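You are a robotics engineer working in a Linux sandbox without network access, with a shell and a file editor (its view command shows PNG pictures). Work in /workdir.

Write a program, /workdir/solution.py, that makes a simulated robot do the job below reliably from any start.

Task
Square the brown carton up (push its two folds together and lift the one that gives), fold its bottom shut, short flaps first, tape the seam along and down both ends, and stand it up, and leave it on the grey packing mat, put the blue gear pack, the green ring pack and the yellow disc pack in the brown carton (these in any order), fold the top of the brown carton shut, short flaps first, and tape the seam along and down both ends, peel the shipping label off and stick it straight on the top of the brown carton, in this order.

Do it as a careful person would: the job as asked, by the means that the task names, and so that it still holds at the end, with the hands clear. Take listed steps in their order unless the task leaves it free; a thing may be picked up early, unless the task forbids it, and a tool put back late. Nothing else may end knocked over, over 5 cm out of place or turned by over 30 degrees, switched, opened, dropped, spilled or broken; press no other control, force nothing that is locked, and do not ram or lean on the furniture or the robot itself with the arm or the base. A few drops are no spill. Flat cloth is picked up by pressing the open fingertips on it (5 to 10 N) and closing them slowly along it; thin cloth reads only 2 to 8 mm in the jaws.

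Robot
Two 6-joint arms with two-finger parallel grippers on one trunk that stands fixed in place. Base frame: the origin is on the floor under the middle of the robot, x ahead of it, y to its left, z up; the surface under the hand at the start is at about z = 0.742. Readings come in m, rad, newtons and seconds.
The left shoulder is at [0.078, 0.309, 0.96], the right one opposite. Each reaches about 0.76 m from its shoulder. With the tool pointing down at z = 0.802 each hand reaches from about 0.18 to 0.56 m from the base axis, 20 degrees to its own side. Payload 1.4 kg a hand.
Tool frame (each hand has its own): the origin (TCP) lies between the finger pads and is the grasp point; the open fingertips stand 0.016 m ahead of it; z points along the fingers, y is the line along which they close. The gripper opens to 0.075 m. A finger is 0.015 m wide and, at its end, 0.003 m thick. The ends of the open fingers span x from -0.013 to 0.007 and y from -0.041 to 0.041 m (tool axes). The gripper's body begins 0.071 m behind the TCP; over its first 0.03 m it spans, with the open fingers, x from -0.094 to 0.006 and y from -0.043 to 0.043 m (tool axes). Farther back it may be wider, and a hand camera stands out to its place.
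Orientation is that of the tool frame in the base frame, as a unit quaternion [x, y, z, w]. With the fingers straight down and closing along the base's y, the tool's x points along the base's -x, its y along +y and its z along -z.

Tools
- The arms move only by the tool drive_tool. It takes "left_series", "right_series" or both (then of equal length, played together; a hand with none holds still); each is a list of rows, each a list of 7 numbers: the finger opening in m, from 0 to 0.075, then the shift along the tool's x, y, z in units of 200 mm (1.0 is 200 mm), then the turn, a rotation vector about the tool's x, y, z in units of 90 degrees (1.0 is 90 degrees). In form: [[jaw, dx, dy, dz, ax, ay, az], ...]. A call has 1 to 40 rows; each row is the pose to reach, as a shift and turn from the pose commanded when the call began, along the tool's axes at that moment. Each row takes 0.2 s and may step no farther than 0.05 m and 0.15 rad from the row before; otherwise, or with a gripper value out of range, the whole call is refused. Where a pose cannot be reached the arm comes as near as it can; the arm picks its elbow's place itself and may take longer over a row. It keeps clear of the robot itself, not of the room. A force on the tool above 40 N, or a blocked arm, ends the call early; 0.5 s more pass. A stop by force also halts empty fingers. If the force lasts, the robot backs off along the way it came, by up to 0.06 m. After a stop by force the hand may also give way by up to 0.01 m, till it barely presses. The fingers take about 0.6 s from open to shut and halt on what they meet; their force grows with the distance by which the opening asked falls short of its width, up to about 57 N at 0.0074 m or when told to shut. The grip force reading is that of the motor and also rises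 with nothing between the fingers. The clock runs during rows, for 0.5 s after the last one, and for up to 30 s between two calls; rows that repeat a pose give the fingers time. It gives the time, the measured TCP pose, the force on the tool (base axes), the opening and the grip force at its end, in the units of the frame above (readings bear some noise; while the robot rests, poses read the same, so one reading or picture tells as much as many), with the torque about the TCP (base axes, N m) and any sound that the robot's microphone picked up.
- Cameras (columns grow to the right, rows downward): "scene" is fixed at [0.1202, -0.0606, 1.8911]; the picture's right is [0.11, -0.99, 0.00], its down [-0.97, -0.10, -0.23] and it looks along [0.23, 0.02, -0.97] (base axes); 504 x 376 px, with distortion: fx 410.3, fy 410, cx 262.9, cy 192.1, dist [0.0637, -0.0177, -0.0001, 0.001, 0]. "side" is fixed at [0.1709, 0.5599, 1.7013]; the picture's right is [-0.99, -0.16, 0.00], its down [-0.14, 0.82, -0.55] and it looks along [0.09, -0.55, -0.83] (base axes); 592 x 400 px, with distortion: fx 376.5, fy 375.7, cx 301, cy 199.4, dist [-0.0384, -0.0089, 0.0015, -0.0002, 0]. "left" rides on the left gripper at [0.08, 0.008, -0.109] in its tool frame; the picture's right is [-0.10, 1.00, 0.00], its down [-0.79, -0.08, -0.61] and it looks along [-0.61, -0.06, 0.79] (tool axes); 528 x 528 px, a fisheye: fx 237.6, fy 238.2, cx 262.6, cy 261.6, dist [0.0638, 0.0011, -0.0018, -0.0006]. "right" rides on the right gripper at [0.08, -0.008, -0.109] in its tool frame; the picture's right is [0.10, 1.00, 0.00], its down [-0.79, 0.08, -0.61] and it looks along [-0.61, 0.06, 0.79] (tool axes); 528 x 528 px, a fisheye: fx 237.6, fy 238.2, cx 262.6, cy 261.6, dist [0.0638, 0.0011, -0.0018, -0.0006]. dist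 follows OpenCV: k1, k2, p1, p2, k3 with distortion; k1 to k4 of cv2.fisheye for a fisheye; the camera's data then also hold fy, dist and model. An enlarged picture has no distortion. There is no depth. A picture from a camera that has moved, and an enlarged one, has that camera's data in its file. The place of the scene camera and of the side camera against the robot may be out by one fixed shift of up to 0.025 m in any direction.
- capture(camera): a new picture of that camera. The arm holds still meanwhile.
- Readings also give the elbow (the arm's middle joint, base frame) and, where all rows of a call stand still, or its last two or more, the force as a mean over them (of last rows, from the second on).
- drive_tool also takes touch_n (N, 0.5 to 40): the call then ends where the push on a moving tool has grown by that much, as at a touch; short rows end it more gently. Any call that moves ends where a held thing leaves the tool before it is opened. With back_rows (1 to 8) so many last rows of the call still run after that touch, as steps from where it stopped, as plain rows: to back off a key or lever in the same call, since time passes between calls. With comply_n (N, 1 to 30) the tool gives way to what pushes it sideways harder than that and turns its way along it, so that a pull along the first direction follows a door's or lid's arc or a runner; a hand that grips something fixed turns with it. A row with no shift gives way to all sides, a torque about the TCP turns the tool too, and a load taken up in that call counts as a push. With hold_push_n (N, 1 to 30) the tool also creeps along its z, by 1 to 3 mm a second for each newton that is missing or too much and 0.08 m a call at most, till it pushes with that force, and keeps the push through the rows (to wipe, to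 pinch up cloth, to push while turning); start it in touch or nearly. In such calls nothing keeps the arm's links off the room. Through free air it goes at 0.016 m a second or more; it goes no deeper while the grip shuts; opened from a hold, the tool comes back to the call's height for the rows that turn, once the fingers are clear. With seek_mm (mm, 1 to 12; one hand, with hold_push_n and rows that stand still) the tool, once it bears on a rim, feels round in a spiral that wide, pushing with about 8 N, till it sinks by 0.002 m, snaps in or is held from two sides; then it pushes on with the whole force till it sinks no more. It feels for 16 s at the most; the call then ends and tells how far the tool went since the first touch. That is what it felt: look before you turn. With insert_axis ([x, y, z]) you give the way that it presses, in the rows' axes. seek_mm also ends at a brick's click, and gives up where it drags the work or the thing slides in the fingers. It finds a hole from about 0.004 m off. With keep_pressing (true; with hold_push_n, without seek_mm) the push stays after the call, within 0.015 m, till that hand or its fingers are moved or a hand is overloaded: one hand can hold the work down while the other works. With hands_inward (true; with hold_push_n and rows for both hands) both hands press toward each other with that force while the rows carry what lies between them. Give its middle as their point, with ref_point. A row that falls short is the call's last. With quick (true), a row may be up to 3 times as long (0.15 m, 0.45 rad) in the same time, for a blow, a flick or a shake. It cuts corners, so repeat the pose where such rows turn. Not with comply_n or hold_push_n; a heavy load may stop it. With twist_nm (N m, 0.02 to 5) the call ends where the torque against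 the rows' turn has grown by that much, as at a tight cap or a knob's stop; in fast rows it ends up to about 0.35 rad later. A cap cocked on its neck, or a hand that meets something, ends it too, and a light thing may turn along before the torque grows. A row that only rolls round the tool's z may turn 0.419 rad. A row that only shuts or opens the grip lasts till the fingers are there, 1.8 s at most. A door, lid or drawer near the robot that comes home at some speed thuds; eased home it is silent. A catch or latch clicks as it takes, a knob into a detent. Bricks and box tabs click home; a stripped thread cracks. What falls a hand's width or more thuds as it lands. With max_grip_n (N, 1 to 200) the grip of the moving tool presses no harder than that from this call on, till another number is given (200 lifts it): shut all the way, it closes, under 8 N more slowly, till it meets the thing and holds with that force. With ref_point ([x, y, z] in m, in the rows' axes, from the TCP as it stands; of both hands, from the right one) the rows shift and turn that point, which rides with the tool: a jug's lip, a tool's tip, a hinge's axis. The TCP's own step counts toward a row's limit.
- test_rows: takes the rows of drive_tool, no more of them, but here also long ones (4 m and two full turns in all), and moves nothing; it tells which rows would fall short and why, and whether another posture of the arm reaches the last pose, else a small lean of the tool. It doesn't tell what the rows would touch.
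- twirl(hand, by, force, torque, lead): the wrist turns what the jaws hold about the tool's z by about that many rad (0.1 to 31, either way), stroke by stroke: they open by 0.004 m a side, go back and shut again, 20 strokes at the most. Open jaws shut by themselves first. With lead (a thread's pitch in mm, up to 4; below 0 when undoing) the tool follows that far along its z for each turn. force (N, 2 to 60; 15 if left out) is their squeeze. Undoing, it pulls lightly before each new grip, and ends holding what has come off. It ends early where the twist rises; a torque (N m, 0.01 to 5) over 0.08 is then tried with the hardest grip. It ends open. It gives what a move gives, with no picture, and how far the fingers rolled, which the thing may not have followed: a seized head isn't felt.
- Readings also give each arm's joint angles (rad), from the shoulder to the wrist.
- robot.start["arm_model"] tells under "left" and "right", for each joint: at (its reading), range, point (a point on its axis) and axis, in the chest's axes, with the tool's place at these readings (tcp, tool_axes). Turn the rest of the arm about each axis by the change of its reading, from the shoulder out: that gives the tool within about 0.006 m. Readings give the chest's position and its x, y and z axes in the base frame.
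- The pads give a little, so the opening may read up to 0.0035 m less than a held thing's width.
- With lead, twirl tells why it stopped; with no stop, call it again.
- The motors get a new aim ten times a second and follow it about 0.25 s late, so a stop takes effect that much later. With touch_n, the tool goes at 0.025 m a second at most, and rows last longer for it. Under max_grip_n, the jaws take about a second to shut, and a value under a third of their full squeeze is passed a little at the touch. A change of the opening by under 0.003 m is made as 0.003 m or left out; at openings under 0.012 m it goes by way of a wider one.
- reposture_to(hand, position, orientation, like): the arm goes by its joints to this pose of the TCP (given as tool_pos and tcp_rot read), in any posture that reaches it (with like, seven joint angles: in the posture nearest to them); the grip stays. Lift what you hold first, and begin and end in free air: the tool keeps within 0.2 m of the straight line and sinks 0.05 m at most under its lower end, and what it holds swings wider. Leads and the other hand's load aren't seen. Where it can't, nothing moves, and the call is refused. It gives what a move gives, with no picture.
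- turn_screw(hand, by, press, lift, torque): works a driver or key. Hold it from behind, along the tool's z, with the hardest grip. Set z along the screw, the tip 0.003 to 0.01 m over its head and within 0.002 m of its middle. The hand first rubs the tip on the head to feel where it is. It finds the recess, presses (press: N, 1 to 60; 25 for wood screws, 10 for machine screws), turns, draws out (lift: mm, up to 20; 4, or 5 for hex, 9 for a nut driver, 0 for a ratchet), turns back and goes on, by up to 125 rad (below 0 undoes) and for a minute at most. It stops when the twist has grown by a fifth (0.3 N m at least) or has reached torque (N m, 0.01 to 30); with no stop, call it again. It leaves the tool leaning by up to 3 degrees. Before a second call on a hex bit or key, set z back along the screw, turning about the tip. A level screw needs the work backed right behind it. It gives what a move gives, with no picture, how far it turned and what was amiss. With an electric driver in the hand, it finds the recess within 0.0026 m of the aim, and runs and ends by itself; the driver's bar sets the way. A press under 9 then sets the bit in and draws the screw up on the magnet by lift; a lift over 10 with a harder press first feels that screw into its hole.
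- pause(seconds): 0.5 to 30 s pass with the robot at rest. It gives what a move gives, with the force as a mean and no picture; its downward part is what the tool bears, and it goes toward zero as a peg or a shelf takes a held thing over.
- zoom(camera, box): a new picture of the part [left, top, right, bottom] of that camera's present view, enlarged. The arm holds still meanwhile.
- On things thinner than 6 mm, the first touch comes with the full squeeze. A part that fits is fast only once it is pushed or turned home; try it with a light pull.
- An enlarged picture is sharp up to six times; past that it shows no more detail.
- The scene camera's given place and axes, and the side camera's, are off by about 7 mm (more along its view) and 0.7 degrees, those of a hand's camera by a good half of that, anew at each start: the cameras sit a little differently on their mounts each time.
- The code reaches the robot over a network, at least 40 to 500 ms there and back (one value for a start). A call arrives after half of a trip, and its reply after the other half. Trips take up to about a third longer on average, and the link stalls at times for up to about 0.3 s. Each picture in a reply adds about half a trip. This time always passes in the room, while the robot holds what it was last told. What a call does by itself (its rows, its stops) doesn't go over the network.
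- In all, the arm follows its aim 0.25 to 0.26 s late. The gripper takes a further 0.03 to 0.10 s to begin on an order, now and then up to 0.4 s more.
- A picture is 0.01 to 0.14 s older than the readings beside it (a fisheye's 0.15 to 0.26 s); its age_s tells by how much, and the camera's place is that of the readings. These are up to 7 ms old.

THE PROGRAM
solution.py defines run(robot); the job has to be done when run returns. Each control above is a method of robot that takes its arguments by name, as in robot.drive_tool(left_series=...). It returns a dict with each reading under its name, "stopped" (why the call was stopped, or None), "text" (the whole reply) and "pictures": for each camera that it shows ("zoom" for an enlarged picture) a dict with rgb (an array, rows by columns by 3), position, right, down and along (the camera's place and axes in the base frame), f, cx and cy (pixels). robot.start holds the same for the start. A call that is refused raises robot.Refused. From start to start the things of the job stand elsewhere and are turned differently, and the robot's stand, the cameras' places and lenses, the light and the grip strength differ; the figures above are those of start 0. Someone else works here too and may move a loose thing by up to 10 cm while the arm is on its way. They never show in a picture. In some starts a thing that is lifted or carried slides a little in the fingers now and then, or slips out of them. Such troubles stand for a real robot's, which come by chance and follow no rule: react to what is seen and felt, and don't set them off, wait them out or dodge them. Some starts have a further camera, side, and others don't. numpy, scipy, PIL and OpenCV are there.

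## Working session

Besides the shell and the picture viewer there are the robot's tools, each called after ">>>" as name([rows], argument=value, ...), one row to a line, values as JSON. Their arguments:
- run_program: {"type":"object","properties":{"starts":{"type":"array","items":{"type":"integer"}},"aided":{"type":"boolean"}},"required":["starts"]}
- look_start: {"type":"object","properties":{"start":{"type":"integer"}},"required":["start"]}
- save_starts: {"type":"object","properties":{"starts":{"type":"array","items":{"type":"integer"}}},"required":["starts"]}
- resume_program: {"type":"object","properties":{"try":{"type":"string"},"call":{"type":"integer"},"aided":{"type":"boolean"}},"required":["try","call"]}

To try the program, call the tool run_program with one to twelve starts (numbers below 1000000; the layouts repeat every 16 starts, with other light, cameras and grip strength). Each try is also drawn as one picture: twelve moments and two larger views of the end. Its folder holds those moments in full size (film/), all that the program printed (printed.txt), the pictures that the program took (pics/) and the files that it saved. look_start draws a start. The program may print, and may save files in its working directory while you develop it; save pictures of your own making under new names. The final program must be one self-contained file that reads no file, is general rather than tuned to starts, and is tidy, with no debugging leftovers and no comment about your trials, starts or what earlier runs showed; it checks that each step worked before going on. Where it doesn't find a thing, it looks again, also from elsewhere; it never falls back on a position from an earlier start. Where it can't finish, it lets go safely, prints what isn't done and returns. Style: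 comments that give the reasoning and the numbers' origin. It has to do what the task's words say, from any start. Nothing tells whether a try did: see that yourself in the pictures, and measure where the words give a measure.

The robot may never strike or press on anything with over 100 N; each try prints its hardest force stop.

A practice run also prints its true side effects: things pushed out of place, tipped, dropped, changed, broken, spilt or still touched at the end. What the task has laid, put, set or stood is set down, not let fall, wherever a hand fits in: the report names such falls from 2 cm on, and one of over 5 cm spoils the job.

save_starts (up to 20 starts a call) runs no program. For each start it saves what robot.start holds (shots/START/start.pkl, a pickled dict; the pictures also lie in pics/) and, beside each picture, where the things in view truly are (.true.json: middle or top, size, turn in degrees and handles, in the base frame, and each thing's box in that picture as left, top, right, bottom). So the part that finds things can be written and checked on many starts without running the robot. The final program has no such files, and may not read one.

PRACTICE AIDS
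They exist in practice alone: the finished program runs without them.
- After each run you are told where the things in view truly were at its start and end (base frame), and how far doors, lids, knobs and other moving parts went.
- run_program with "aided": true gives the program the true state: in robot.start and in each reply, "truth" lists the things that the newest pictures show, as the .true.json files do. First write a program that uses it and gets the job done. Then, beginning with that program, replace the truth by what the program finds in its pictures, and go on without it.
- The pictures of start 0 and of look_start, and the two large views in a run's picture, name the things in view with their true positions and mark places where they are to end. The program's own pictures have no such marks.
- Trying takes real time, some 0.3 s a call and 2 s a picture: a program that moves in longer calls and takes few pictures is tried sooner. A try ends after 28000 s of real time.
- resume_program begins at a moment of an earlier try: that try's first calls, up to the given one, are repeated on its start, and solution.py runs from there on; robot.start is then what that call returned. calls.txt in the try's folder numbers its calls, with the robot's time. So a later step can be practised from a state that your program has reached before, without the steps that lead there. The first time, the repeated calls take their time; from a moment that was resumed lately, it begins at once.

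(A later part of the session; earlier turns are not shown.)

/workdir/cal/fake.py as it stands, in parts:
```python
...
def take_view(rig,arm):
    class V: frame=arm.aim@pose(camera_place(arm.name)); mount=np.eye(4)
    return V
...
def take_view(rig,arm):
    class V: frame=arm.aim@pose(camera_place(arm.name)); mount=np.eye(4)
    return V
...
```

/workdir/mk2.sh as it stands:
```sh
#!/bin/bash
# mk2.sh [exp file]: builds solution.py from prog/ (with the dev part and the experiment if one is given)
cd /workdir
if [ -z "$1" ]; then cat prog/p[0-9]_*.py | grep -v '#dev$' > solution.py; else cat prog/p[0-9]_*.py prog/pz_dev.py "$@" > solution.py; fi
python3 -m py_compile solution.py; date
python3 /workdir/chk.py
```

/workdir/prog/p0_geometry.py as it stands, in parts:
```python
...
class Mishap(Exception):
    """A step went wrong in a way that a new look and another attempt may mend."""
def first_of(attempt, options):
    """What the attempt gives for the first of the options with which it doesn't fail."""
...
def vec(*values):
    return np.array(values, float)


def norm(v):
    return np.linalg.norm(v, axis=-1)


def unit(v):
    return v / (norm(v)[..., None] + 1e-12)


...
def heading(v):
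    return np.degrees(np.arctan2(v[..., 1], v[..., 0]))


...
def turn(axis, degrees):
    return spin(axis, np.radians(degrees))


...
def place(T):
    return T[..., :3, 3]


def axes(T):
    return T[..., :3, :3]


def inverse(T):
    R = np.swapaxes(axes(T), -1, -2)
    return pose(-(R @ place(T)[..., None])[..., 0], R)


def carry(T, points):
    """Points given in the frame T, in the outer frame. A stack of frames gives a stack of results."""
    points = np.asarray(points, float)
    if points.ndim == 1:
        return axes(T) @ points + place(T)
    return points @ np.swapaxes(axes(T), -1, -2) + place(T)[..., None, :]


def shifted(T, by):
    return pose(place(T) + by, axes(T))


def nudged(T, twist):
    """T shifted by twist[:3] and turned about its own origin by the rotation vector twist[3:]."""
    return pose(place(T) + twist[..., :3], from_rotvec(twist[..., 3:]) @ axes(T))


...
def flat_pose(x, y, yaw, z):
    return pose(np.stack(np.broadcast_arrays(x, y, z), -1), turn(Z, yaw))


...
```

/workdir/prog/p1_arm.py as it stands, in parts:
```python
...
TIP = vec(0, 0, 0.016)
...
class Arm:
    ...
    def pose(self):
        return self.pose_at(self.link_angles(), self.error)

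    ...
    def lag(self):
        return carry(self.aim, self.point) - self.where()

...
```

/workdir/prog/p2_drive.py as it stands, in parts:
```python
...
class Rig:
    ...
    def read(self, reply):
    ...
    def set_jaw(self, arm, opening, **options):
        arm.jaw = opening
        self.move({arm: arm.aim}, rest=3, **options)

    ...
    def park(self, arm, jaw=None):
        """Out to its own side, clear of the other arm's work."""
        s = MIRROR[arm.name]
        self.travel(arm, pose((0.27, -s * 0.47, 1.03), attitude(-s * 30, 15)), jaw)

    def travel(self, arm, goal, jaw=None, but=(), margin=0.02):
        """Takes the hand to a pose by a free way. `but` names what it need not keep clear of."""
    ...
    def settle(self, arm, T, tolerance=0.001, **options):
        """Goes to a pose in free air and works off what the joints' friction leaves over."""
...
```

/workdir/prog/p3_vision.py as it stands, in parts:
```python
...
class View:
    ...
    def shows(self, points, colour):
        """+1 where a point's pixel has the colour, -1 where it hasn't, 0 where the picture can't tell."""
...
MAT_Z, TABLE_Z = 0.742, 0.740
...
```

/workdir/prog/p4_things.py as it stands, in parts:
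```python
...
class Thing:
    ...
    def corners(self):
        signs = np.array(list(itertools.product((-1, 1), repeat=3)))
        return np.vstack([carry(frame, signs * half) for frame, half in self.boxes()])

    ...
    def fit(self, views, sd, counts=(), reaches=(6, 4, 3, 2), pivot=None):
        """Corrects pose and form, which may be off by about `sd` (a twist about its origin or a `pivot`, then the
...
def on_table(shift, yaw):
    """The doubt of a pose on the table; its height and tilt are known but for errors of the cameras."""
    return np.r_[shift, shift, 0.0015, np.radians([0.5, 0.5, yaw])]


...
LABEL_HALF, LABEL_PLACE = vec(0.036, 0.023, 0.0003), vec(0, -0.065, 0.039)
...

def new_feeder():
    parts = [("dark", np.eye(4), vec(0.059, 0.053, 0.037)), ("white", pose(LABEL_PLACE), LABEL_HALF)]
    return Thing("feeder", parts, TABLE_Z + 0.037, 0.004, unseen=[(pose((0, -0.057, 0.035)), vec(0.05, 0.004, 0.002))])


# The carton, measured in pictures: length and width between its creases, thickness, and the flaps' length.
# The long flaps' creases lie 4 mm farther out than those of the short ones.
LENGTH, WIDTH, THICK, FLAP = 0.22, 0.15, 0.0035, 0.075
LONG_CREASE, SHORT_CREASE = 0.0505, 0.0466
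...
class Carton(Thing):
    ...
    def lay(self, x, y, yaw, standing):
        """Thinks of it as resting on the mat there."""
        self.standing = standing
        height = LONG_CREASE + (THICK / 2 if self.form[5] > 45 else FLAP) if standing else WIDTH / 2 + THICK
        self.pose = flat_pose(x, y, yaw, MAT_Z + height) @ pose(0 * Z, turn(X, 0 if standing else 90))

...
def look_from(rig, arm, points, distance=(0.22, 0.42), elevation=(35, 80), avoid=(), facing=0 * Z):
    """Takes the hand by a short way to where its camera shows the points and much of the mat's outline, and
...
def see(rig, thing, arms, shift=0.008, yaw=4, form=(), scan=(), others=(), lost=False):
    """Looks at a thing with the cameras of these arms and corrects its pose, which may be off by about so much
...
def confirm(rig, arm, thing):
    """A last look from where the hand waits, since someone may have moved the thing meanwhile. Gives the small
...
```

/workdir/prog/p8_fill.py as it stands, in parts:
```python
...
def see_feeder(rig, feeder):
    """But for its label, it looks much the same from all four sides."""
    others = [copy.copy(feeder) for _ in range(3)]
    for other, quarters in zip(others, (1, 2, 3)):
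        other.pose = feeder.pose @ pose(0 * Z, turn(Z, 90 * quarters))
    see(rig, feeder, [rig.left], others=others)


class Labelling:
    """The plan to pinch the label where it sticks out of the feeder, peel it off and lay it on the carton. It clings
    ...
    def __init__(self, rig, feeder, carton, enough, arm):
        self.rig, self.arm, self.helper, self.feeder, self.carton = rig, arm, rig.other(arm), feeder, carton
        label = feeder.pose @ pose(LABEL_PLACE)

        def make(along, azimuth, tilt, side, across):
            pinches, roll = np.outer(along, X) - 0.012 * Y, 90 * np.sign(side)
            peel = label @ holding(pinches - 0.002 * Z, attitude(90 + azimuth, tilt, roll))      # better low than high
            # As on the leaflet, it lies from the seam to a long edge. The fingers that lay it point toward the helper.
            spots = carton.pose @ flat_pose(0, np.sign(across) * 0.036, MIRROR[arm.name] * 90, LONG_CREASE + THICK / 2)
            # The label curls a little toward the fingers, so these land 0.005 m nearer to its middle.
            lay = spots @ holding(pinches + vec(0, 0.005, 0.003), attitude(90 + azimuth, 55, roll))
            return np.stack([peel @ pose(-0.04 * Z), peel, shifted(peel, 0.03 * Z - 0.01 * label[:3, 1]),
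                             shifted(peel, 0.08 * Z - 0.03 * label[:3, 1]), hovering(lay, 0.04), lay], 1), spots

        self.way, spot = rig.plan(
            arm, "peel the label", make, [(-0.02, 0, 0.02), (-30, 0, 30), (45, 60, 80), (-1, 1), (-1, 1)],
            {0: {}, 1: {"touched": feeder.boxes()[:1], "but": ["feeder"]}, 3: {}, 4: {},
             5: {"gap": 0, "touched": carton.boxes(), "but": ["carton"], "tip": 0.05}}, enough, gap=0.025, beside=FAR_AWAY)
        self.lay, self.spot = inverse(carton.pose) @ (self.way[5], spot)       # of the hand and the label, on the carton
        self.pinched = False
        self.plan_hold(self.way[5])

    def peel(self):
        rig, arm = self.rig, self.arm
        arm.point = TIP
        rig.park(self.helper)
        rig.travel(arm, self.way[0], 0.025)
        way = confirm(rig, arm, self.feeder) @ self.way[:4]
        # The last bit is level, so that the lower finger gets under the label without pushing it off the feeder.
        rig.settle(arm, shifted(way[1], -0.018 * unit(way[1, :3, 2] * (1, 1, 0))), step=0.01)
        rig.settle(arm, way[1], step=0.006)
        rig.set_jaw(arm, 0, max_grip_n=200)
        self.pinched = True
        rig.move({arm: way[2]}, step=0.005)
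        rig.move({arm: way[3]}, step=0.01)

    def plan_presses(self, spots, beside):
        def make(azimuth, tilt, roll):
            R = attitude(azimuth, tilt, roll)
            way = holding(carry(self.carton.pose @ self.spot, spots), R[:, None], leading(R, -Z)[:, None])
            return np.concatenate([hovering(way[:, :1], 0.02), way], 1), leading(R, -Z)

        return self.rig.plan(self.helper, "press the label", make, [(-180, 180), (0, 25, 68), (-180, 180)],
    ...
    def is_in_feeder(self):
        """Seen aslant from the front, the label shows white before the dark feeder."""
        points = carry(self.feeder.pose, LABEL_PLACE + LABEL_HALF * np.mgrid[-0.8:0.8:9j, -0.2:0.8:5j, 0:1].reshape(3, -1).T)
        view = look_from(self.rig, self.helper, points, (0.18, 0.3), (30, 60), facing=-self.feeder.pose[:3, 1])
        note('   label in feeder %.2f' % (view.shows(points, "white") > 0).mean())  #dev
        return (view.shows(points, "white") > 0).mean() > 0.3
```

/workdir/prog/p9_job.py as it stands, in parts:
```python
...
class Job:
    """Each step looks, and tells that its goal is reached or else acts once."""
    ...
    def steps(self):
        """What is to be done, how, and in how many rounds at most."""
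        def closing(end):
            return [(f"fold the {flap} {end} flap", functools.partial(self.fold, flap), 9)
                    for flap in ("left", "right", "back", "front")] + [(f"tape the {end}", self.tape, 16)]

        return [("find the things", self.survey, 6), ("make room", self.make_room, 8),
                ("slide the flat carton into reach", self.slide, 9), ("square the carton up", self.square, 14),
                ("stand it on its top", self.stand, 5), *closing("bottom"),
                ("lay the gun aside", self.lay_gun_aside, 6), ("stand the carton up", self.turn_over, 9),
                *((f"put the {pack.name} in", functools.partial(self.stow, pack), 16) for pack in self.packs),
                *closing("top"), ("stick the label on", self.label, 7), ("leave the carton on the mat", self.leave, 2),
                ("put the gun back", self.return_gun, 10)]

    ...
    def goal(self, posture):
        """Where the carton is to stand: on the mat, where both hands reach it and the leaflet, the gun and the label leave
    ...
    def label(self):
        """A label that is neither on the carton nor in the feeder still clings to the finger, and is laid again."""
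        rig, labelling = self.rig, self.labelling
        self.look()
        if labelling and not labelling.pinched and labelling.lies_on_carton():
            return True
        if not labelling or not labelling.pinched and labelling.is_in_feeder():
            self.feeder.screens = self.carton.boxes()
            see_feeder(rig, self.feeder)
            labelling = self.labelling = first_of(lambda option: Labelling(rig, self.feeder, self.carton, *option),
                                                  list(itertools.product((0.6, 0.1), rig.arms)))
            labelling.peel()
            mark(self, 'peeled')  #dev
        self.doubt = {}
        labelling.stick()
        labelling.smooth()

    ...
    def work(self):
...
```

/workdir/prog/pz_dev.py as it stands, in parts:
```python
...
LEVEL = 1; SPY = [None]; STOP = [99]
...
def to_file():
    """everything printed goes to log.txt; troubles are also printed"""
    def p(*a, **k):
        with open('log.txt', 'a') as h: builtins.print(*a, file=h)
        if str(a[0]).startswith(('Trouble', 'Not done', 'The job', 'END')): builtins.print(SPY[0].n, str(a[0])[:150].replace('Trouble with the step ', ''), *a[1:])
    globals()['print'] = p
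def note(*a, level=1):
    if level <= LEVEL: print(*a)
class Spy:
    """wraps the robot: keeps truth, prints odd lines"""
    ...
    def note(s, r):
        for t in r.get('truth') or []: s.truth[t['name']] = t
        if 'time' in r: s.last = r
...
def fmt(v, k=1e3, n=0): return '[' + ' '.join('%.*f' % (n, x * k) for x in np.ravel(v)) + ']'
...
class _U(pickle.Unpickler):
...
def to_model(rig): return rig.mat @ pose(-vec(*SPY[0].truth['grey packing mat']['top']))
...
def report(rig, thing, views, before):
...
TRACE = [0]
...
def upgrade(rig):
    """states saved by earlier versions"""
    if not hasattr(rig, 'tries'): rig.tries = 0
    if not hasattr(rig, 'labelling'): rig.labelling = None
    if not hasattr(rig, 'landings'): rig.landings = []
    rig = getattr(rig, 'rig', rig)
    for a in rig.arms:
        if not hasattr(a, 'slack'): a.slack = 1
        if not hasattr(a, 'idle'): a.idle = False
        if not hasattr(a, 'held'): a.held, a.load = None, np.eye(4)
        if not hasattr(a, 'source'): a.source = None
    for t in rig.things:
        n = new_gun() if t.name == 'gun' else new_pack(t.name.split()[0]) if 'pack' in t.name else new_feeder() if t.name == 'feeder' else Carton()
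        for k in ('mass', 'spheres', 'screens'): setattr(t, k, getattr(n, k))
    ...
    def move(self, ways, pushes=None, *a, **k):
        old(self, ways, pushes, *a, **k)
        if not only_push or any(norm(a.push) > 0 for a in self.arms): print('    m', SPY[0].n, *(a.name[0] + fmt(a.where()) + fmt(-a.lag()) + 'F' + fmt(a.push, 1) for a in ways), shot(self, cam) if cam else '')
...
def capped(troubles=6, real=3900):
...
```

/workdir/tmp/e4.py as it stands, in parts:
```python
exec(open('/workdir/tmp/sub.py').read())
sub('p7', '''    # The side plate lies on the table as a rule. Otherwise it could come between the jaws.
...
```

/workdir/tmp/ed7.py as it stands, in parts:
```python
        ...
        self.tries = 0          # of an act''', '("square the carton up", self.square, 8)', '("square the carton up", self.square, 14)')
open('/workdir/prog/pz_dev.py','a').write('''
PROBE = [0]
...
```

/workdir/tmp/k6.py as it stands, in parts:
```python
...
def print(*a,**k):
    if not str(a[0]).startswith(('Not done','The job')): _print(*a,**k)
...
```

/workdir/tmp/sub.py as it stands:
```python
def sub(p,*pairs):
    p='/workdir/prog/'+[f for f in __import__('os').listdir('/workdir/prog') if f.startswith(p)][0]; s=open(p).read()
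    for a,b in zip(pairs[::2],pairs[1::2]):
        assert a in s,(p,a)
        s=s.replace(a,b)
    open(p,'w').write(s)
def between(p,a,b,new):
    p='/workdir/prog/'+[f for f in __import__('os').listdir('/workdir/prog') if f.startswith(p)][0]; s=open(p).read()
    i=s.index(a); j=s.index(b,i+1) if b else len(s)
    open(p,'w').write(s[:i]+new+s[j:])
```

View /workdir/tmp/a.png

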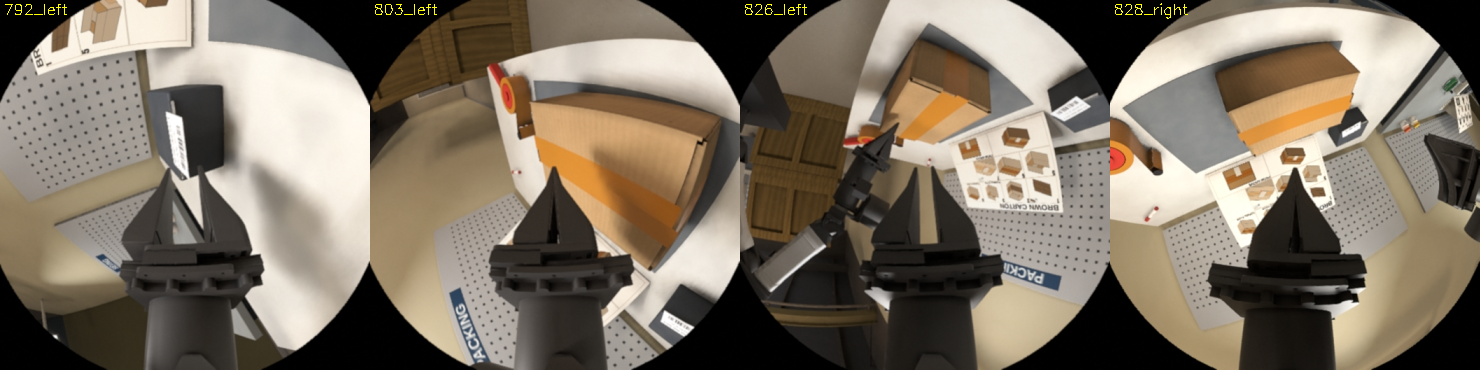

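```bash
cd /workdir; cp -r prog prog_bak_114; cat > tmp/e5.py <<'E'
exec(open('/workdir/tmp/sub.py').read())
between('p4', 'def new_feeder():', '\n\n# The carton, measured', '''class Feeder(Thing):
    """Its form tells how far a pinch that missed has shifted the label on it (mm) and turned it (degrees)."""

    def __init__(self):
        parts = [("dark", np.eye(4), vec(0.059, 0.053, 0.037)), ("white", pose(LABEL_PLACE), LABEL_HALF)]
        lip = pose((0, -0.057, 0.035)), vec(0.05, 0.004, 0.002)
        super().__init__("feeder", parts, TABLE_Z + 0.037, 0.004, unseen=[lip])
        self.form, self.form_doubt = np.zeros(3), np.full(3, 0.3)

    def layout(self, form):
        label = pose(LABEL_PLACE + form * (0.001, 0.001, 0), turn(Z, form[..., 2]))
        return np.stack([0 * label + np.eye(4), label], -3)

    @property
    def label(self):
        return self.pose @ self.layout(self.form)[1]
''')
sub('p9', 'new_feeder()', 'Feeder()',
'''            labelling.peel()
''','''            labelling.peel()
''', '"stick the label on", self.label, 7)', '"stick the label on", self.label, 10)')
sub('p8', '''    see(rig, feeder, [rig.left], others=others)
''','''    see(rig, feeder, [rig.left], form=feeder.form_doubt, others=others)


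def sight_label(rig, arm, feeder, label):
    """Where the label lies for this hand, if it is near the pose `label`. Stretched out so far, the arm's model may err by
    0.015 m any way, so the feeder is fitted afresh from several starts, whatever the table's height."""
    view, trials = take_view(rig, arm), [copy.copy(feeder) for _ in range(10)]
    sd = np.r_[np.full(3, 0.009), np.radians([1.5, 1.5, 2]), feeder.form_doubt]
    for trial, start in zip(trials, rig.rng.normal(0, sd, (10, 9)) * np.linspace(0, 1, 10)[:, None]):
        trial.pose, trial.form = nudged(label @ inverse(feeder.label) @ feeder.pose, start[:6]), feeder.form + start[6:]
        trial.fit([view], sd, reaches=(14, 10, 7, 5, 3, 2))
    best = max(trials, key=lambda trial: trial.share)
    report(rig, best, [view], (label @ inverse(feeder.label) @ feeder.pose, 0))  #dev
    if best.share < 0.4 or norm(place(best.label) - place(label)) > 0.035:
        raise Mishap("the label is no longer where it was")
    return best.label
''',
'''        label = feeder.pose @ pose(LABEL_PLACE)
''','''        label = feeder.label
''',
'''        way = confirm(rig, arm, self.feeder) @ self.way[:4]
        # The last bit is level, so that the lower finger gets under the label without pushing it off the feeder.
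        rig.settle(arm, shifted(way[1], -0.018 * unit(way[1, :3, 2] * (1, 1, 0))), step=0.01)
        rig.settle(arm, way[1], step=0.006)
        rig.set_jaw(arm, 0, max_grip_n=200)
        self.pinched = True
        rig.move({arm: way[2]}, step=0.005)
''','''        # The last bit is level, so that the lower finger gets under the label without pushing it off the feeder.
        near = shifted(self.way[1], -0.022 * unit(self.way[1, :3, 2] * (1, 1, 0)))
        label, way = self.feeder.label, inverse(self.feeder.label) @ np.array([near, *self.way[1:4]])
        for T, step in zip(way, (0.01, 0.006)):
            label = sight_label(rig, arm, self.feeder, label)
            rig.settle(arm, label @ T, step=step)
        way, self.feeder.form_doubt = label @ way, vec(10, 5, 8)
        peeled(self, 'open')  #dev
        rig.set_jaw(arm, 0, max_grip_n=200)
        self.pinched = True
        peeled(self, 'shut')  #dev
        rig.move({arm: way[2]}, step=0.005)
        peeled(self, 'up')  #dev
''',
'''        """Seen aslant from the front, the label shows white before the dark feeder."""
        points = carry(self.feeder.pose, LABEL_PLACE + LABEL_HALF * np.mgrid[-0.8:0.8:9j, -0.2:0.8:5j, 0:1].reshape(3, -1).T)
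        view = look_from(self.rig, self.helper, points, (0.18, 0.3), (30, 60), facing=-self.feeder.pose[:3, 1])
        note('   label in feeder %.2f' % (view.shows(points, "white") > 0).mean())  #dev
        return (view.shows(points, "white") > 0).mean() > 0.3
''','''        """Seen aslant from the front, the label shows white before the dark feeder. The pinch may have dragged that along."""
        feeder, seen = self.feeder, copy.copy(self.feeder)
        view = look_from(self.rig, self.helper, feeder.corners(), (0.18, 0.3), (30, 60), facing=-feeder.pose[:3, 1])
        if seen.fit([view], np.r_[on_table(0.004, 2), np.ones(3)], reaches=(10, 7, 5, 3)) < 0.4:
            seen.fit([view], np.r_[on_table(0.04, 12), np.ones(3)], (1000, 400, 400, 400), (10, 7, 5, 3))
        feeder.pose = seen.pose if seen.share > 0.4 else feeder.pose
        points = carry(feeder.pose, LABEL_PLACE + LABEL_HALF * np.mgrid[-0.8:0.8:9j, -0.2:0.8:5j, 0:1].reshape(3, -1).T)
        note('   label in feeder %.2f, fit %.2f' % ((view.shows(points, "white") > 0).mean(), seen.share))  #dev
        return (view.shows(points, "white") > 0).mean() > 0.3
''')
open('/workdir/prog/pz_dev.py','a').write('''
new_feeder = Feeder
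def peeled(L, what): pass
''')
E
python3 tmp/e5.py; cat > exp/i1.py <<'E'
def peeled(L, what):
    rig,arm,f=L.rig,L.arm,L.feeder; v=take_view(rig,arm); t=SPY[0].truth['shipping label']; ft=SPY[0].truth['label feeder']
    c=carry(to_model(rig),vec(*t['centre'])); F=flat_pose(0,0,heading(f.label[:3,0]),0)
    print('END',what,'tip-label',fmt((carry(arm.pose,TIP)-c)@axes(F)),'label moved',fmt((c-L.c0)@axes(F)),'yaw',t['yaw']-L.y0,'tilt',t['tilt'],'gap %.1f'%(1e3*arm.gap),'lag',fmt(arm.lag()))
def run(robot):
    global LEVEL; LEVEL=1; TRACE[:]=[0]; to_file(); capped(3,900)
    spy = Spy(robot); job=Job(spy)
    try:
        STOP[0]=1; job.work(); rig=job.rig; c=copy.copy(job.carton); c.form=np.r_[90.,np.full(8,90)]; g=job.goal('upright'); c.lay(*place(g)[:2],-85.5,True); c.name='carton'
        rig.things.append(c); rig.park(rig.right); see_feeder(rig,job.feeder)
        L=first_of(lambda option: Labelling(rig, job.feeder, c, *option), list(itertools.product((0.6, 0.1), rig.arms)))
        t=spy.truth['shipping label']; L.c0=carry(to_model(rig),vec(*t['centre'])); L.y0=t['yaw']; m=inverse(job.feeder.label)@L.way[1]
        print('END',L.arm.name,'plan tip',fmt(carry(m,TIP)),'z',fmt(m[:3,2],1,2))
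        L.peel(); peeled(L,'out'); rig.travel(L.arm,L.way[4]); peeled(L,'over')
        print('END in feeder',L.is_in_feeder())
    except Exception:
        import traceback; print('END', traceback.format_exc()[-600:])
E
sed -n '/^def to_file/,/^def [a-s]/p' prog/pz_dev.py | cut -c1-200 | head -12; grep -n "new_feeder" prog/*.py cal/fake.py | cut -c1-120; ./mk2.sh exp/i1.py;  timeout 200 python3 tmp/k6.py 0 20 20 5 2>&1 | tail -5 | cut -c1-300
```

```text
def to_file():
    """everything printed goes to log.txt; troubles are also printed"""
    def p(*a, **k):
        with open('log.txt', 'a') as h: builtins.print(*a, file=h)
        if str(a[0]).startswith(('Trouble', 'Not done', 'The job', 'END')): builtins.print(SPY[0].n, str(a[0])[:150].replace('Trouble with the step ', ''), *a[1:])
    globals()['print'] = p
def note(*a, level=1):
prog/pz_dev.py:114:        n = new_gun() if t.name == 'gun' else new_pack(t.name.split()[0]) if 'pack' in t.name else ne
prog/pz_dev.py:195:new_feeder = Feeder
cal/fake.py:29:    gun=new_gun(); gun.pose=flat_pose(MATS[l][0]-.016,MATS[l][1]-.341,10,.769); fe=new_feeder(); fe.pose=
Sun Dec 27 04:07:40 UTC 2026
5 [460 -260 794] 1:[-3.65 0.74] 20:[0.80 0.89] 21:[0.92 1.00] 3s
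```

>>> run_program(starts=[132,135,118,148,151,164,167,154,158,159], aided=true)

```text
start 132: the program ran to its end; ended at 52 s after 31 calls; force stops 0; side effects: none; picture: runs/115_start132/film.png
truly, at the start (base frame, m): brown carton middle [0.564, -0.257, 0.744], turned -126.0 degrees; grey packing mat top [0.585, -0.25, 0.742], turned -90.0 degrees; blue gear pack middle [0.452, 0.23, 0.754], turned -51.0 degrees; brown carton inside top [0.528, -0.231, 0.82], turned -126.0 degrees; green ring pack middle [0.476, 0.001, 0.756], turned 156.0 degrees; yellow disc pack middle [0.484, 0.089, 0.754], turned 75.0 degrees; shipping label middle [0.686, 0.073, 0.815], turned -78.0 degrees; brown carton back bottom flap middle [0.405, -0.327, 0.753], turned to 0.0 degrees (shut 90.0, open 0.0); brown carton front bottom flap middle [0.492, -0.205, 0.744], turned to 0.0 degrees (shut 90.0, open 0.0); brown carton left bottom flap middle [0.516, -0.179, 0.75], turned to 0.0 degrees (shut 90.0, open 0.0); brown carton right bottom flap middle [0.387, -0.358, 0.746], turned to -0.0 degrees (shut 90.0, open 0.0); brown carton back wall middle [0.477, -0.379, 0.753], turned to 178.0 degrees (shut 90.0, open 0.0); brown carton left wall middle [0.585, -0.229, 0.75], turned to 2.0 degrees (shut 90.0, open 0.0); brown carton back top flap middle [0.549, -0.431, 0.753], turned to 0.0 degrees (shut 90.0, open 0.0); brown carton front top flap middle [0.636, -0.309, 0.744], turned to 0.0 degrees (shut 90.0, open 0.0); brown carton left top flap middle [0.654, -0.278, 0.75], turned to 0.0 degrees (shut 90.0, open 0.0)
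truly, at the end (base frame, m): brown carton middle [0.564, -0.257, 0.744], turned -126.0 degrees; grey packing mat top [0.585, -0.25, 0.742], turned -90.0 degrees; blue gear pack middle [0.452, 0.23, 0.754], turned -51.0 degrees; brown carton inside top [0.528, -0.231, 0.82], turned -126.0 degrees; green ring pack middle [0.476, 0.001, 0.756], turned 156.0 degrees; yellow disc pack middle [0.484, 0.089, 0.754], turned 75.0 degrees; shipping label middle [0.686, 0.073, 0.815], turned -78.0 degrees; label feeder middle [0.745, 0.086, 0.777], turned -78.0 degrees; red tape gun middle [0.569, -0.591, 0.769], turned 10.0 degrees; brown carton right top flap middle [0.525, -0.457, 0.746], turned to -0.0 degrees (shut 90.0, open 0.0); brown carton right wall middle [0.456, -0.408, 0.746], turned to 2.0 degrees (shut 90.0, open 0.0); brown carton left bottom flap middle [0.516, -0.179, 0.75], turned to 0.0 degrees (shut 90.0, open 0.0); brown carton back top flap middle [0.549, -0.431, 0.753], turned to 0.0 degrees (shut 90.0, open 0.0); brown carton back wall middle [0.477, -0.379, 0.753], turned to 178.0 degrees (shut 90.0, open 0.0); brown carton right bottom flap middle [0.387, -0.358, 0.746], turned to -0.0 degrees (shut 90.0, open 0.0); brown carton back bottom flap middle [0.405, -0.327, 0.753], turned to 0.0 degrees (shut 90.0, open 0.0)
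truly, parts that move: brown carton back bottom flap turns from 90 (shut) to 0 (open) degrees: 0 at the start, 0 to 0 on the way, 0 at the end; brown carton front bottom flap turns from 90 (shut) to 0 (open) degrees: 0 at the start, 0 to 0 on the way, 0 at the end; brown carton left bottom flap turns from 90 (shut) to 0 (open) degrees: 0 at the start, 0 to 0 on the way, 0 at the end; brown carton right bottom flap turns from 90 (shut) to 0 (open) degrees: -0 at the start, -0 to -0 on the way, -0 at the end; brown carton back wall turns from 90 (shut) to 0 (open) degrees: 178 at the start, 178 to 178 on the way, 178 at the end; brown carton left wall turns from 90 (shut) to 0 (open) degrees: 2 at the start, 2 to 2 on the way, 2 at the end; brown carton back top flap turns from 90 (shut) to 0 (open) degrees: 0 at the start, 0 to 0 on the way, 0 at the end; brown carton front top flap turns from 90 (shut) to 0 (open) degrees: 0 at the start, 0 to 0 on the way, 0 at the end
31 END g.form))  #dev
    ~~~~~~^^^^^^^^^^^^^^^^^^^^^^^^^^^^^^^^^^^^^^^^^^^^
  File "solution.py", line 3113, in report
    dump(dict(views=[pack_view(v) for v in views], thing=thing, before=before, truth=s.truth, mat=rig.mat), 'look_%d.pkl' % s.n)
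    ~~~~^^^^^^^^^^^^^^^^^^^^^^^^^^^^^^^^^^^^^^^^^^^^^^^^^^^^^^^^^^^^^^^^^^^^^^^^^^^^^^^^^^^^^^^^^^^^^^^^^^^^^^^^^^^^^^^^^^^^^^^^
  File "solution.py", line 3095, in dump
    with open(f, 'wb') as h: _P(h).dump(o)
                             ~~~~~~~~~~^^^
_pickle.PicklingError: Can't pickle <class '<run_path>.Feeder'>: import of module '<run_path>' failed

start 135: the program ran to its end; ended at 51 s after 31 calls; force stops 0; side effects: none; picture: runs/115_start135/film.png
truly, at the start (base frame, m): brown carton middle [0.526, -0.276, 0.744], turned -77.0 degrees; grey packing mat top [0.585, -0.3, 0.742], turned -90.0 degrees; blue gear pack middle [0.556, 0.147, 0.754], turned 41.0 degrees; brown carton inside top [0.483, -0.286, 0.82], turned -77.0 degrees; green ring pack middle [0.411, 0.105, 0.755], turned -96.0 degrees; yellow disc pack middle [0.506, -0.044, 0.754], turned 150.0 degrees; shipping label middle [0.747, 0.015, 0.815], turned -85.0 degrees; brown carton left bottom flap middle [0.435, -0.261, 0.75], turned to 0.0 degrees (shut 90.0, open 0.0); brown carton front bottom flap middle [0.439, -0.296, 0.744], turned to 0.0 degrees (shut 90.0, open 0.0); brown carton left wall middle [0.518, -0.242, 0.75], turned to 2.0 degrees (shut 90.0, open 0.0); brown carton back bottom flap middle [0.473, -0.442, 0.753], turned to 0.0 degrees (shut 90.0, open 0.0); brown carton left top flap middle [0.601, -0.223, 0.75], turned to 0.0 degrees (shut 90.0, open 0.0); brown carton front top flap middle [0.613, -0.256, 0.744], turned to 0.0 degrees (shut 90.0, open 0.0); brown carton right bottom flap middle [0.485, -0.475, 0.746], turned to -0.0 degrees (shut 90.0, open 0.0); brown carton back wall middle [0.56, -0.422, 0.753], turned to 178.0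 degrees (shut 90.0, open 0.0); brown carton right wall middle [0.567, -0.457, 0.746], turned to 2.0 degrees (shut 90.0, open 0.0)
truly, at the end (base frame, m): brown carton middle [0.526, -0.276, 0.744], turned -77.0 degrees; grey packing mat top [0.585, -0.3, 0.742], turned -90.0 degrees; blue gear pack middle [0.556, 0.147, 0.754], turned 41.0 degrees; brown carton inside top [0.483, -0.286, 0.82], turned -77.0 degrees; green ring pack middle [0.411, 0.105, 0.755], turned -96.0 degrees; yellow disc pack middle [0.506, -0.044, 0.754], turned 150.0 degrees; shipping label middle [0.747, 0.015, 0.815], turned -85.0 degrees; label feeder middle [0.807, 0.02, 0.777], turned -85.0 degrees; red tape gun middle [0.569, -0.641, 0.769], turned 10.0 degrees; brown carton right bottom flap middle [0.485, -0.475, 0.746], turned to -0.0 degrees (shut 90.0, open 0.0); brown carton back bottom flap middle [0.473, -0.442, 0.753], turned to 0.0 degrees (shut 90.0, open 0.0); brown carton right wall middle [0.567, -0.457, 0.746], turned to 2.0 degrees (shut 90.0, open 0.0); brown carton back wall middle [0.56, -0.422, 0.753], turned to 178.0 degrees (shut 90.0, open 0.0); brown carton left top flap middle [0.601, -0.223, 0.75], turned to 0.0 degrees (shut 90.0, open 0.0); brown carton front top flap middle [0.613, -0.256, 0.744], turned to 0.0 degrees (shut 90.0, open 0.0); brown carton right top flap middle [0.65, -0.437, 0.746], turned to -0.0 degrees (shut 90.0, open 0.0)
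truly, parts that move: brown carton left bottom flap turns from 90 (shut) to 0 (open) degrees: 0 at the start, 0 to 0 on the way, 0 at the end; brown carton front bottom flap turns from 90 (shut) to 0 (open) degrees: 0 at the start, 0 to 0 on the way, 0 at the end; brown carton left wall turns from 90 (shut) to 0 (open) degrees: 2 at the start, 2 to 2 on the way, 2 at the end; brown carton back bottom flap turns from 90 (shut) to 0 (open) degrees: 0 at the start, 0 to 0 on the way, 0 at the end; brown carton left top flap turns from 90 (shut) to 0 (open) degrees: 0 at the start, 0 to 0 on the way, 0 at the end; brown carton front top flap turns from 90 (shut) to 0 (open) degrees: 0 at the start, 0 to 0 on the way, 0 at the end; brown carton right bottom flap turns from 90 (shut) to 0 (open) degrees: -0 at the start, -0 to -0 on the way, -0 at the end; brown carton back wall turns from 90 (shut) to 0 (open) degrees: 178 at the start, 178 to 178 on the way, 178 at the end
31 END g.form))  #dev
    ~~~~~~^^^^^^^^^^^^^^^^^^^^^^^^^^^^^^^^^^^^^^^^^^^^
  File "solution.py", line 3113, in report
    dump(dict(views=[pack_view(v) for v in views], thing=thing, before=before, truth=s.truth, mat=rig.mat), 'look_%d.pkl' % s.n)
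    ~~~~^^^^^^^^^^^^^^^^^^^^^^^^^^^^^^^^^^^^^^^^^^^^^^^^^^^^^^^^^^^^^^^^^^^^^^^^^^^^^^^^^^^^^^^^^^^^^^^^^^^^^^^^^^^^^^^^^^^^^^^^
  File "solution.py", line 3095, in dump
    with open(f, 'wb') as h: _P(h).dump(o)
                             ~~~~~~~~~~^^^
_pickle.PicklingError: Can't pickle <class '<run_path>.Feeder'>: import of module '<run_path>' failed

start 118: the program ran to its end; ended at 50 s after 31 calls; force stops 0; side effects: none; picture: runs/115_start118/film.png
truly, at the start (base frame, m): grey packing mat top [0.385, -0.25, 0.742], turned -90.0 degrees; blue gear pack middle [0.365, 0.194, 0.754], turned -23.0 degrees; brown carton inside top [0.38, -0.178, 0.82], turned -172.0 degrees; green ring pack middle [0.233, 0.035, 0.755], turned -68.0 degrees; yellow disc pack middle [0.452, 0.069, 0.754], turned 3.0 degrees; shipping label middle [0.55, 0.064, 0.815], turned -101.0 degrees; brown carton left bottom flap middle [0.409, -0.133, 0.75], turned to 0.0 degrees (shut 90.0, open 0.0); brown carton front bottom flap middle [0.374, -0.134, 0.744], turned to 0.0 degrees (shut 90.0, open 0.0); brown carton left wall middle [0.42, -0.217, 0.75], turned to 2.0 degrees (shut 90.0, open 0.0); brown carton back bottom flap middle [0.225, -0.154, 0.753], turned to 0.0 degrees (shut 90.0, open 0.0); brown carton back wall middle [0.237, -0.242, 0.753], turned to 178.0 degrees (shut 90.0, open 0.0); brown carton left top flap middle [0.432, -0.302, 0.75], turned to 0.0 degrees (shut 90.0, open 0.0); brown carton front top flap middle [0.397, -0.31, 0.744], turned to 0.0 degrees (shut 90.0, open 0.0); brown carton right bottom flap middle [0.191, -0.163, 0.746], turned to -0.0 degrees (shut 90.0, open 0.0); brown carton back top flap middle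 [0.249, -0.33, 0.753], turned to 0.0 degrees (shut 90.0, open 0.0); brown carton right top flap middle [0.214, -0.331, 0.746], turned to -0.0 degrees (shut 90.0, open 0.0)
truly, at the end (base frame, m): grey packing mat top [0.385, -0.25, 0.742], turned -90.0 degrees; blue gear pack middle [0.365, 0.194, 0.754], turned -23.0 degrees; brown carton inside top [0.38, -0.178, 0.82], turned -172.0 degrees; green ring pack middle [0.233, 0.035, 0.755], turned -68.0 degrees; yellow disc pack middle [0.452, 0.069, 0.754], turned 3.0 degrees; shipping label middle [0.55, 0.064, 0.815], turned -101.0 degrees; label feeder middle [0.609, 0.052, 0.777], turned -101.0 degrees; red tape gun middle [0.369, -0.591, 0.769], turned 10.0 degrees; brown carton back top flap middle [0.249, -0.33, 0.753], turned to 0.0 degrees (shut 90.0, open 0.0); brown carton left bottom flap middle [0.409, -0.133, 0.75], turned to 0.0 degrees (shut 90.0, open 0.0); brown carton right top flap middle [0.214, -0.331, 0.746], turned to -0.0 degrees (shut 90.0, open 0.0); brown carton front top flap middle [0.397, -0.31, 0.744], turned to 0.0 degrees (shut 90.0, open 0.0); brown carton front bottom flap middle [0.374, -0.134, 0.744], turned to 0.0 degrees (shut 90.0, open 0.0); brown carton left top flap middle [0.432, -0.302, 0.75], turned to 0.0 degrees (shut 90.0, open 0.0); brown carton back wall middle [0.237, -0.242, 0.753], turned to 178.0 degrees (shut 90.0, open 0.0); brown carton left wall middle [0.42, -0.217, 0.75], turned to 2.0 degrees (shut 90.0, open 0.0)
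truly, parts that move: brown carton left bottom flap turns from 90 (shut) to 0 (open) degrees: 0 at the start, 0 to 0 on the way, 0 at the end; brown carton front bottom flap turns from 90 (shut) to 0 (open) degrees: 0 at the start, 0 to 0 on the way, 0 at the end; brown carton left wall turns from 90 (shut) to 0 (open) degrees: 2 at the start, 2 to 2 on the way, 2 at the end; brown carton back bottom flap turns from 90 (shut) to 0 (open) degrees: 0 at the start, 0 to 0 on the way, 0 at the end; brown carton back wall turns from 90 (shut) to 0 (open) degrees: 178 at the start, 178 to 178 on the way, 178 at the end; brown carton left top flap turns from 90 (shut) to 0 (open) degrees: 0 at the start, 0 to 0 on the way, 0 at the end; brown carton front top flap turns from 90 (shut) to 0 (open) degrees: 0 at the start, 0 to 0 on the way, 0 at the end; brown carton right bottom flap turns from 90 (shut) to 0 (open) degrees: -0 at the start, -0 to -0 on the way, -0 at the end
31 END g.form))  #dev
    ~~~~~~^^^^^^^^^^^^^^^^^^^^^^^^^^^^^^^^^^^^^^^^^^^^
  File "solution.py", line 3113, in report
    dump(dict(views=[pack_view(v) for v in views], thing=thing, before=before, truth=s.truth, mat=rig.mat), 'look_%d.pkl' % s.n)
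    ~~~~^^^^^^^^^^^^^^^^^^^^^^^^^^^^^^^^^^^^^^^^^^^^^^^^^^^^^^^^^^^^^^^^^^^^^^^^^^^^^^^^^^^^^^^^^^^^^^^^^^^^^^^^^^^^^^^^^^^^^^^^
  File "solution.py", line 3095, in dump
    with open(f, 'wb') as h: _P(h).dump(o)
                             ~~~~~~~~~~^^^
_pickle.PicklingError: Can't pickle <class '<run_path>.Feeder'>: import of module '<run_path>' failed

start 148: the program ran to its end; ended at 50 s after 31 calls; force stops 0; side effects: none; picture: runs/115_start148/film.png
truly, at the start (base frame, m): brown carton middle [0.564, -0.257, 0.744], turned -126.0 degrees; grey packing mat top [0.585, -0.25, 0.742], turned -90.0 degrees; blue gear pack middle [0.452, 0.23, 0.754], turned -51.0 degrees; brown carton inside top [0.528, -0.231, 0.82], turned -126.0 degrees; green ring pack middle [0.476, 0.001, 0.756], turned 156.0 degrees; yellow disc pack middle [0.484, 0.089, 0.754], turned 75.0 degrees; shipping label middle [0.686, 0.073, 0.815], turned -78.0 degrees; brown carton back bottom flap middle [0.405, -0.327, 0.753], turned to 0.0 degrees (shut 90.0, open 0.0); brown carton right bottom flap middle [0.387, -0.358, 0.746], turned to -0.0 degrees (shut 90.0, open 0.0); brown carton front bottom flap middle [0.492, -0.205, 0.744], turned to 0.0 degrees (shut 90.0, open 0.0); brown carton left bottom flap middle [0.516, -0.179, 0.75], turned to 0.0 degrees (shut 90.0, open 0.0); brown carton back wall middle [0.477, -0.379, 0.753], turned to 178.0 degrees (shut 90.0, open 0.0); brown carton left wall middle [0.585, -0.229, 0.75], turned to 2.0 degrees (shut 90.0, open 0.0); brown carton back top flap middle [0.549, -0.431, 0.753], turned to 0.0 degrees (shut 90.0, open 0.0); brown carton front top flap middle [0.636, -0.309, 0.744], turned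 to 0.0 degrees (shut 90.0, open 0.0); brown carton left top flap middle [0.654, -0.278, 0.75], turned to 0.0 degrees (shut 90.0, open 0.0)
truly, at the end (base frame, m): brown carton middle [0.564, -0.257, 0.744], turned -126.0 degrees; grey packing mat top [0.585, -0.25, 0.742], turned -90.0 degrees; blue gear pack middle [0.452, 0.23, 0.754], turned -51.0 degrees; brown carton inside top [0.528, -0.231, 0.82], turned -126.0 degrees; green ring pack middle [0.476, 0.001, 0.756], turned 156.0 degrees; yellow disc pack middle [0.484, 0.089, 0.754], turned 75.0 degrees; shipping label middle [0.686, 0.073, 0.815], turned -78.0 degrees; label feeder middle [0.745, 0.086, 0.777], turned -78.0 degrees; red tape gun middle [0.569, -0.591, 0.769], turned 10.0 degrees; brown carton right top flap middle [0.525, -0.457, 0.746], turned to -0.0 degrees (shut 90.0, open 0.0); brown carton right wall middle [0.456, -0.408, 0.746], turned to 2.0 degrees (shut 90.0, open 0.0); brown carton back top flap middle [0.549, -0.431, 0.753], turned to 0.0 degrees (shut 90.0, open 0.0); brown carton left bottom flap middle [0.516, -0.179, 0.75], turned to 0.0 degrees (shut 90.0, open 0.0); brown carton back wall middle [0.477, -0.379, 0.753], turned to 178.0 degrees (shut 90.0, open 0.0); brown carton right bottom flap middle [0.387, -0.358, 0.746], turned to -0.0 degrees (shut 90.0, open 0.0); brown carton back bottom flap middle [0.405, -0.327, 0.753], turned to 0.0 degrees (shut 90.0, open 0.0)
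truly, parts that move: brown carton back bottom flap turns from 90 (shut) to 0 (open) degrees: 0 at the start, 0 to 0 on the way, 0 at the end; brown carton right bottom flap turns from 90 (shut) to 0 (open) degrees: -0 at the start, -0 to -0 on the way, -0 at the end; brown carton front bottom flap turns from 90 (shut) to 0 (open) degrees: 0 at the start, 0 to 0 on the way, 0 at the end; brown carton left bottom flap turns from 90 (shut) to 0 (open) degrees: 0 at the start, 0 to 0 on the way, 0 at the end; brown carton back wall turns from 90 (shut) to 0 (open) degrees: 178 at the start, 178 to 178 on the way, 178 at the end; brown carton left wall turns from 90 (shut) to 0 (open) degrees: 2 at the start, 2 to 2 on the way, 2 at the end; brown carton back top flap turns from 90 (shut) to 0 (open) degrees: 0 at the start, 0 to 0 on the way, 0 at the end; brown carton front top flap turns from 90 (shut) to 0 (open) degrees: 0 at the start, 0 to 0 on the way, 0 at the end
31 END g.form))  #dev
    ~~~~~~^^^^^^^^^^^^^^^^^^^^^^^^^^^^^^^^^^^^^^^^^^^^
  File "solution.py", line 3113, in report
    dump(dict(views=[pack_view(v) for v in views], thing=thing, before=before, truth=s.truth, mat=rig.mat), 'look_%d.pkl' % s.n)
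    ~~~~^^^^^^^^^^^^^^^^^^^^^^^^^^^^^^^^^^^^^^^^^^^^^^^^^^^^^^^^^^^^^^^^^^^^^^^^^^^^^^^^^^^^^^^^^^^^^^^^^^^^^^^^^^^^^^^^^^^^^^^^
  File "solution.py", line 3095, in dump
    with open(f, 'wb') as h: _P(h).dump(o)
                             ~~~~~~~~~~^^^
_pickle.PicklingError: Can't pickle <class '<run_path>.Feeder'>: import of module '<run_path>' failed

start 151: the program ran to its end; ended at 52 s after 31 calls; force stops 0; side effects: none; picture: runs/115_start151/film.png
truly, at the start (base frame, m): brown carton middle [0.526, -0.276, 0.744], turned -77.0 degrees; grey packing mat top [0.585, -0.3, 0.742], turned -90.0 degrees; blue gear pack middle [0.556, 0.147, 0.754], turned 41.0 degrees; brown carton inside top [0.483, -0.286, 0.82], turned -77.0 degrees; green ring pack middle [0.411, 0.105, 0.755], turned -96.0 degrees; yellow disc pack middle [0.506, -0.044, 0.754], turned 150.0 degrees; shipping label middle [0.747, 0.015, 0.815], turned -85.0 degrees; brown carton left bottom flap middle [0.435, -0.261, 0.75], turned to 0.0 degrees (shut 90.0, open 0.0); brown carton front bottom flap middle [0.439, -0.296, 0.744], turned to 0.0 degrees (shut 90.0, open 0.0); brown carton left wall middle [0.518, -0.242, 0.75], turned to 2.0 degrees (shut 90.0, open 0.0); brown carton left top flap middle [0.601, -0.223, 0.75], turned to 0.0 degrees (shut 90.0, open 0.0); brown carton back bottom flap middle [0.473, -0.442, 0.753], turned to 0.0 degrees (shut 90.0, open 0.0); brown carton front top flap middle [0.613, -0.256, 0.744], turned to 0.0 degrees (shut 90.0, open 0.0); brown carton back wall middle [0.56, -0.422, 0.753], turned to 178.0 degrees (shut 90.0, open 0.0); brown carton right wall middle [0.567, -0.457, 0.746], turned to 2.0 degrees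 (shut 90.0, open 0.0); brown carton back top flap middle [0.646, -0.402, 0.753], turned to 0.0 degrees (shut 90.0, open 0.0)
truly, at the end (base frame, m): brown carton middle [0.526, -0.276, 0.744], turned -77.0 degrees; grey packing mat top [0.585, -0.3, 0.742], turned -90.0 degrees; blue gear pack middle [0.556, 0.147, 0.754], turned 41.0 degrees; brown carton inside top [0.483, -0.286, 0.82], turned -77.0 degrees; green ring pack middle [0.411, 0.105, 0.755], turned -96.0 degrees; yellow disc pack middle [0.506, -0.044, 0.754], turned 150.0 degrees; shipping label middle [0.747, 0.015, 0.815], turned -85.0 degrees; label feeder middle [0.807, 0.02, 0.777], turned -85.0 degrees; red tape gun middle [0.569, -0.641, 0.769], turned 10.0 degrees; brown carton right bottom flap middle [0.485, -0.475, 0.746], turned to -0.0 degrees (shut 90.0, open 0.0); brown carton back bottom flap middle [0.473, -0.442, 0.753], turned to 0.0 degrees (shut 90.0, open 0.0); brown carton right wall middle [0.567, -0.457, 0.746], turned to 2.0 degrees (shut 90.0, open 0.0); brown carton back wall middle [0.56, -0.422, 0.753], turned to 178.0 degrees (shut 90.0, open 0.0); brown carton left top flap middle [0.601, -0.223, 0.75], turned to 0.0 degrees (shut 90.0, open 0.0); brown carton front top flap middle [0.613, -0.256, 0.744], turned to 0.0 degrees (shut 90.0, open 0.0); brown carton left wall middle [0.518, -0.242, 0.75], turned to 2.0 degrees (shut 90.0, open 0.0)
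truly, parts that move: brown carton left bottom flap turns from 90 (shut) to 0 (open) degrees: 0 at the start, 0 to 0 on the way, 0 at the end; brown carton front bottom flap turns from 90 (shut) to 0 (open) degrees: 0 at the start, 0 to 0 on the way, 0 at the end; brown carton left wall turns from 90 (shut) to 0 (open) degrees: 2 at the start, 2 to 2 on the way, 2 at the end; brown carton left top flap turns from 90 (shut) to 0 (open) degrees: 0 at the start, 0 to 0 on the way, 0 at the end; brown carton back bottom flap turns from 90 (shut) to 0 (open) degrees: 0 at the start, 0 to 0 on the way, 0 at the end; brown carton front top flap turns from 90 (shut) to 0 (open) degrees: 0 at the start, 0 to 0 on the way, 0 at the end; brown carton back wall turns from 90 (shut) to 0 (open) degrees: 178 at the start, 178 to 178 on the way, 178 at the end; brown carton right wall turns from 90 (shut) to 0 (open) degrees: 2 at the start, 2 to 2 on the way, 2 at the end
31 END g.form))  #dev
    ~~~~~~^^^^^^^^^^^^^^^^^^^^^^^^^^^^^^^^^^^^^^^^^^^^
  File "solution.py", line 3113, in report
    dump(dict(views=[pack_view(v) for v in views], thing=thing, before=before, truth=s.truth, mat=rig.mat), 'look_%d.pkl' % s.n)
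    ~~~~^^^^^^^^^^^^^^^^^^^^^^^^^^^^^^^^^^^^^^^^^^^^^^^^^^^^^^^^^^^^^^^^^^^^^^^^^^^^^^^^^^^^^^^^^^^^^^^^^^^^^^^^^^^^^^^^^^^^^^^^
  File "solution.py", line 3095, in dump
    with open(f, 'wb') as h: _P(h).dump(o)
                             ~~~~~~~~~~^^^
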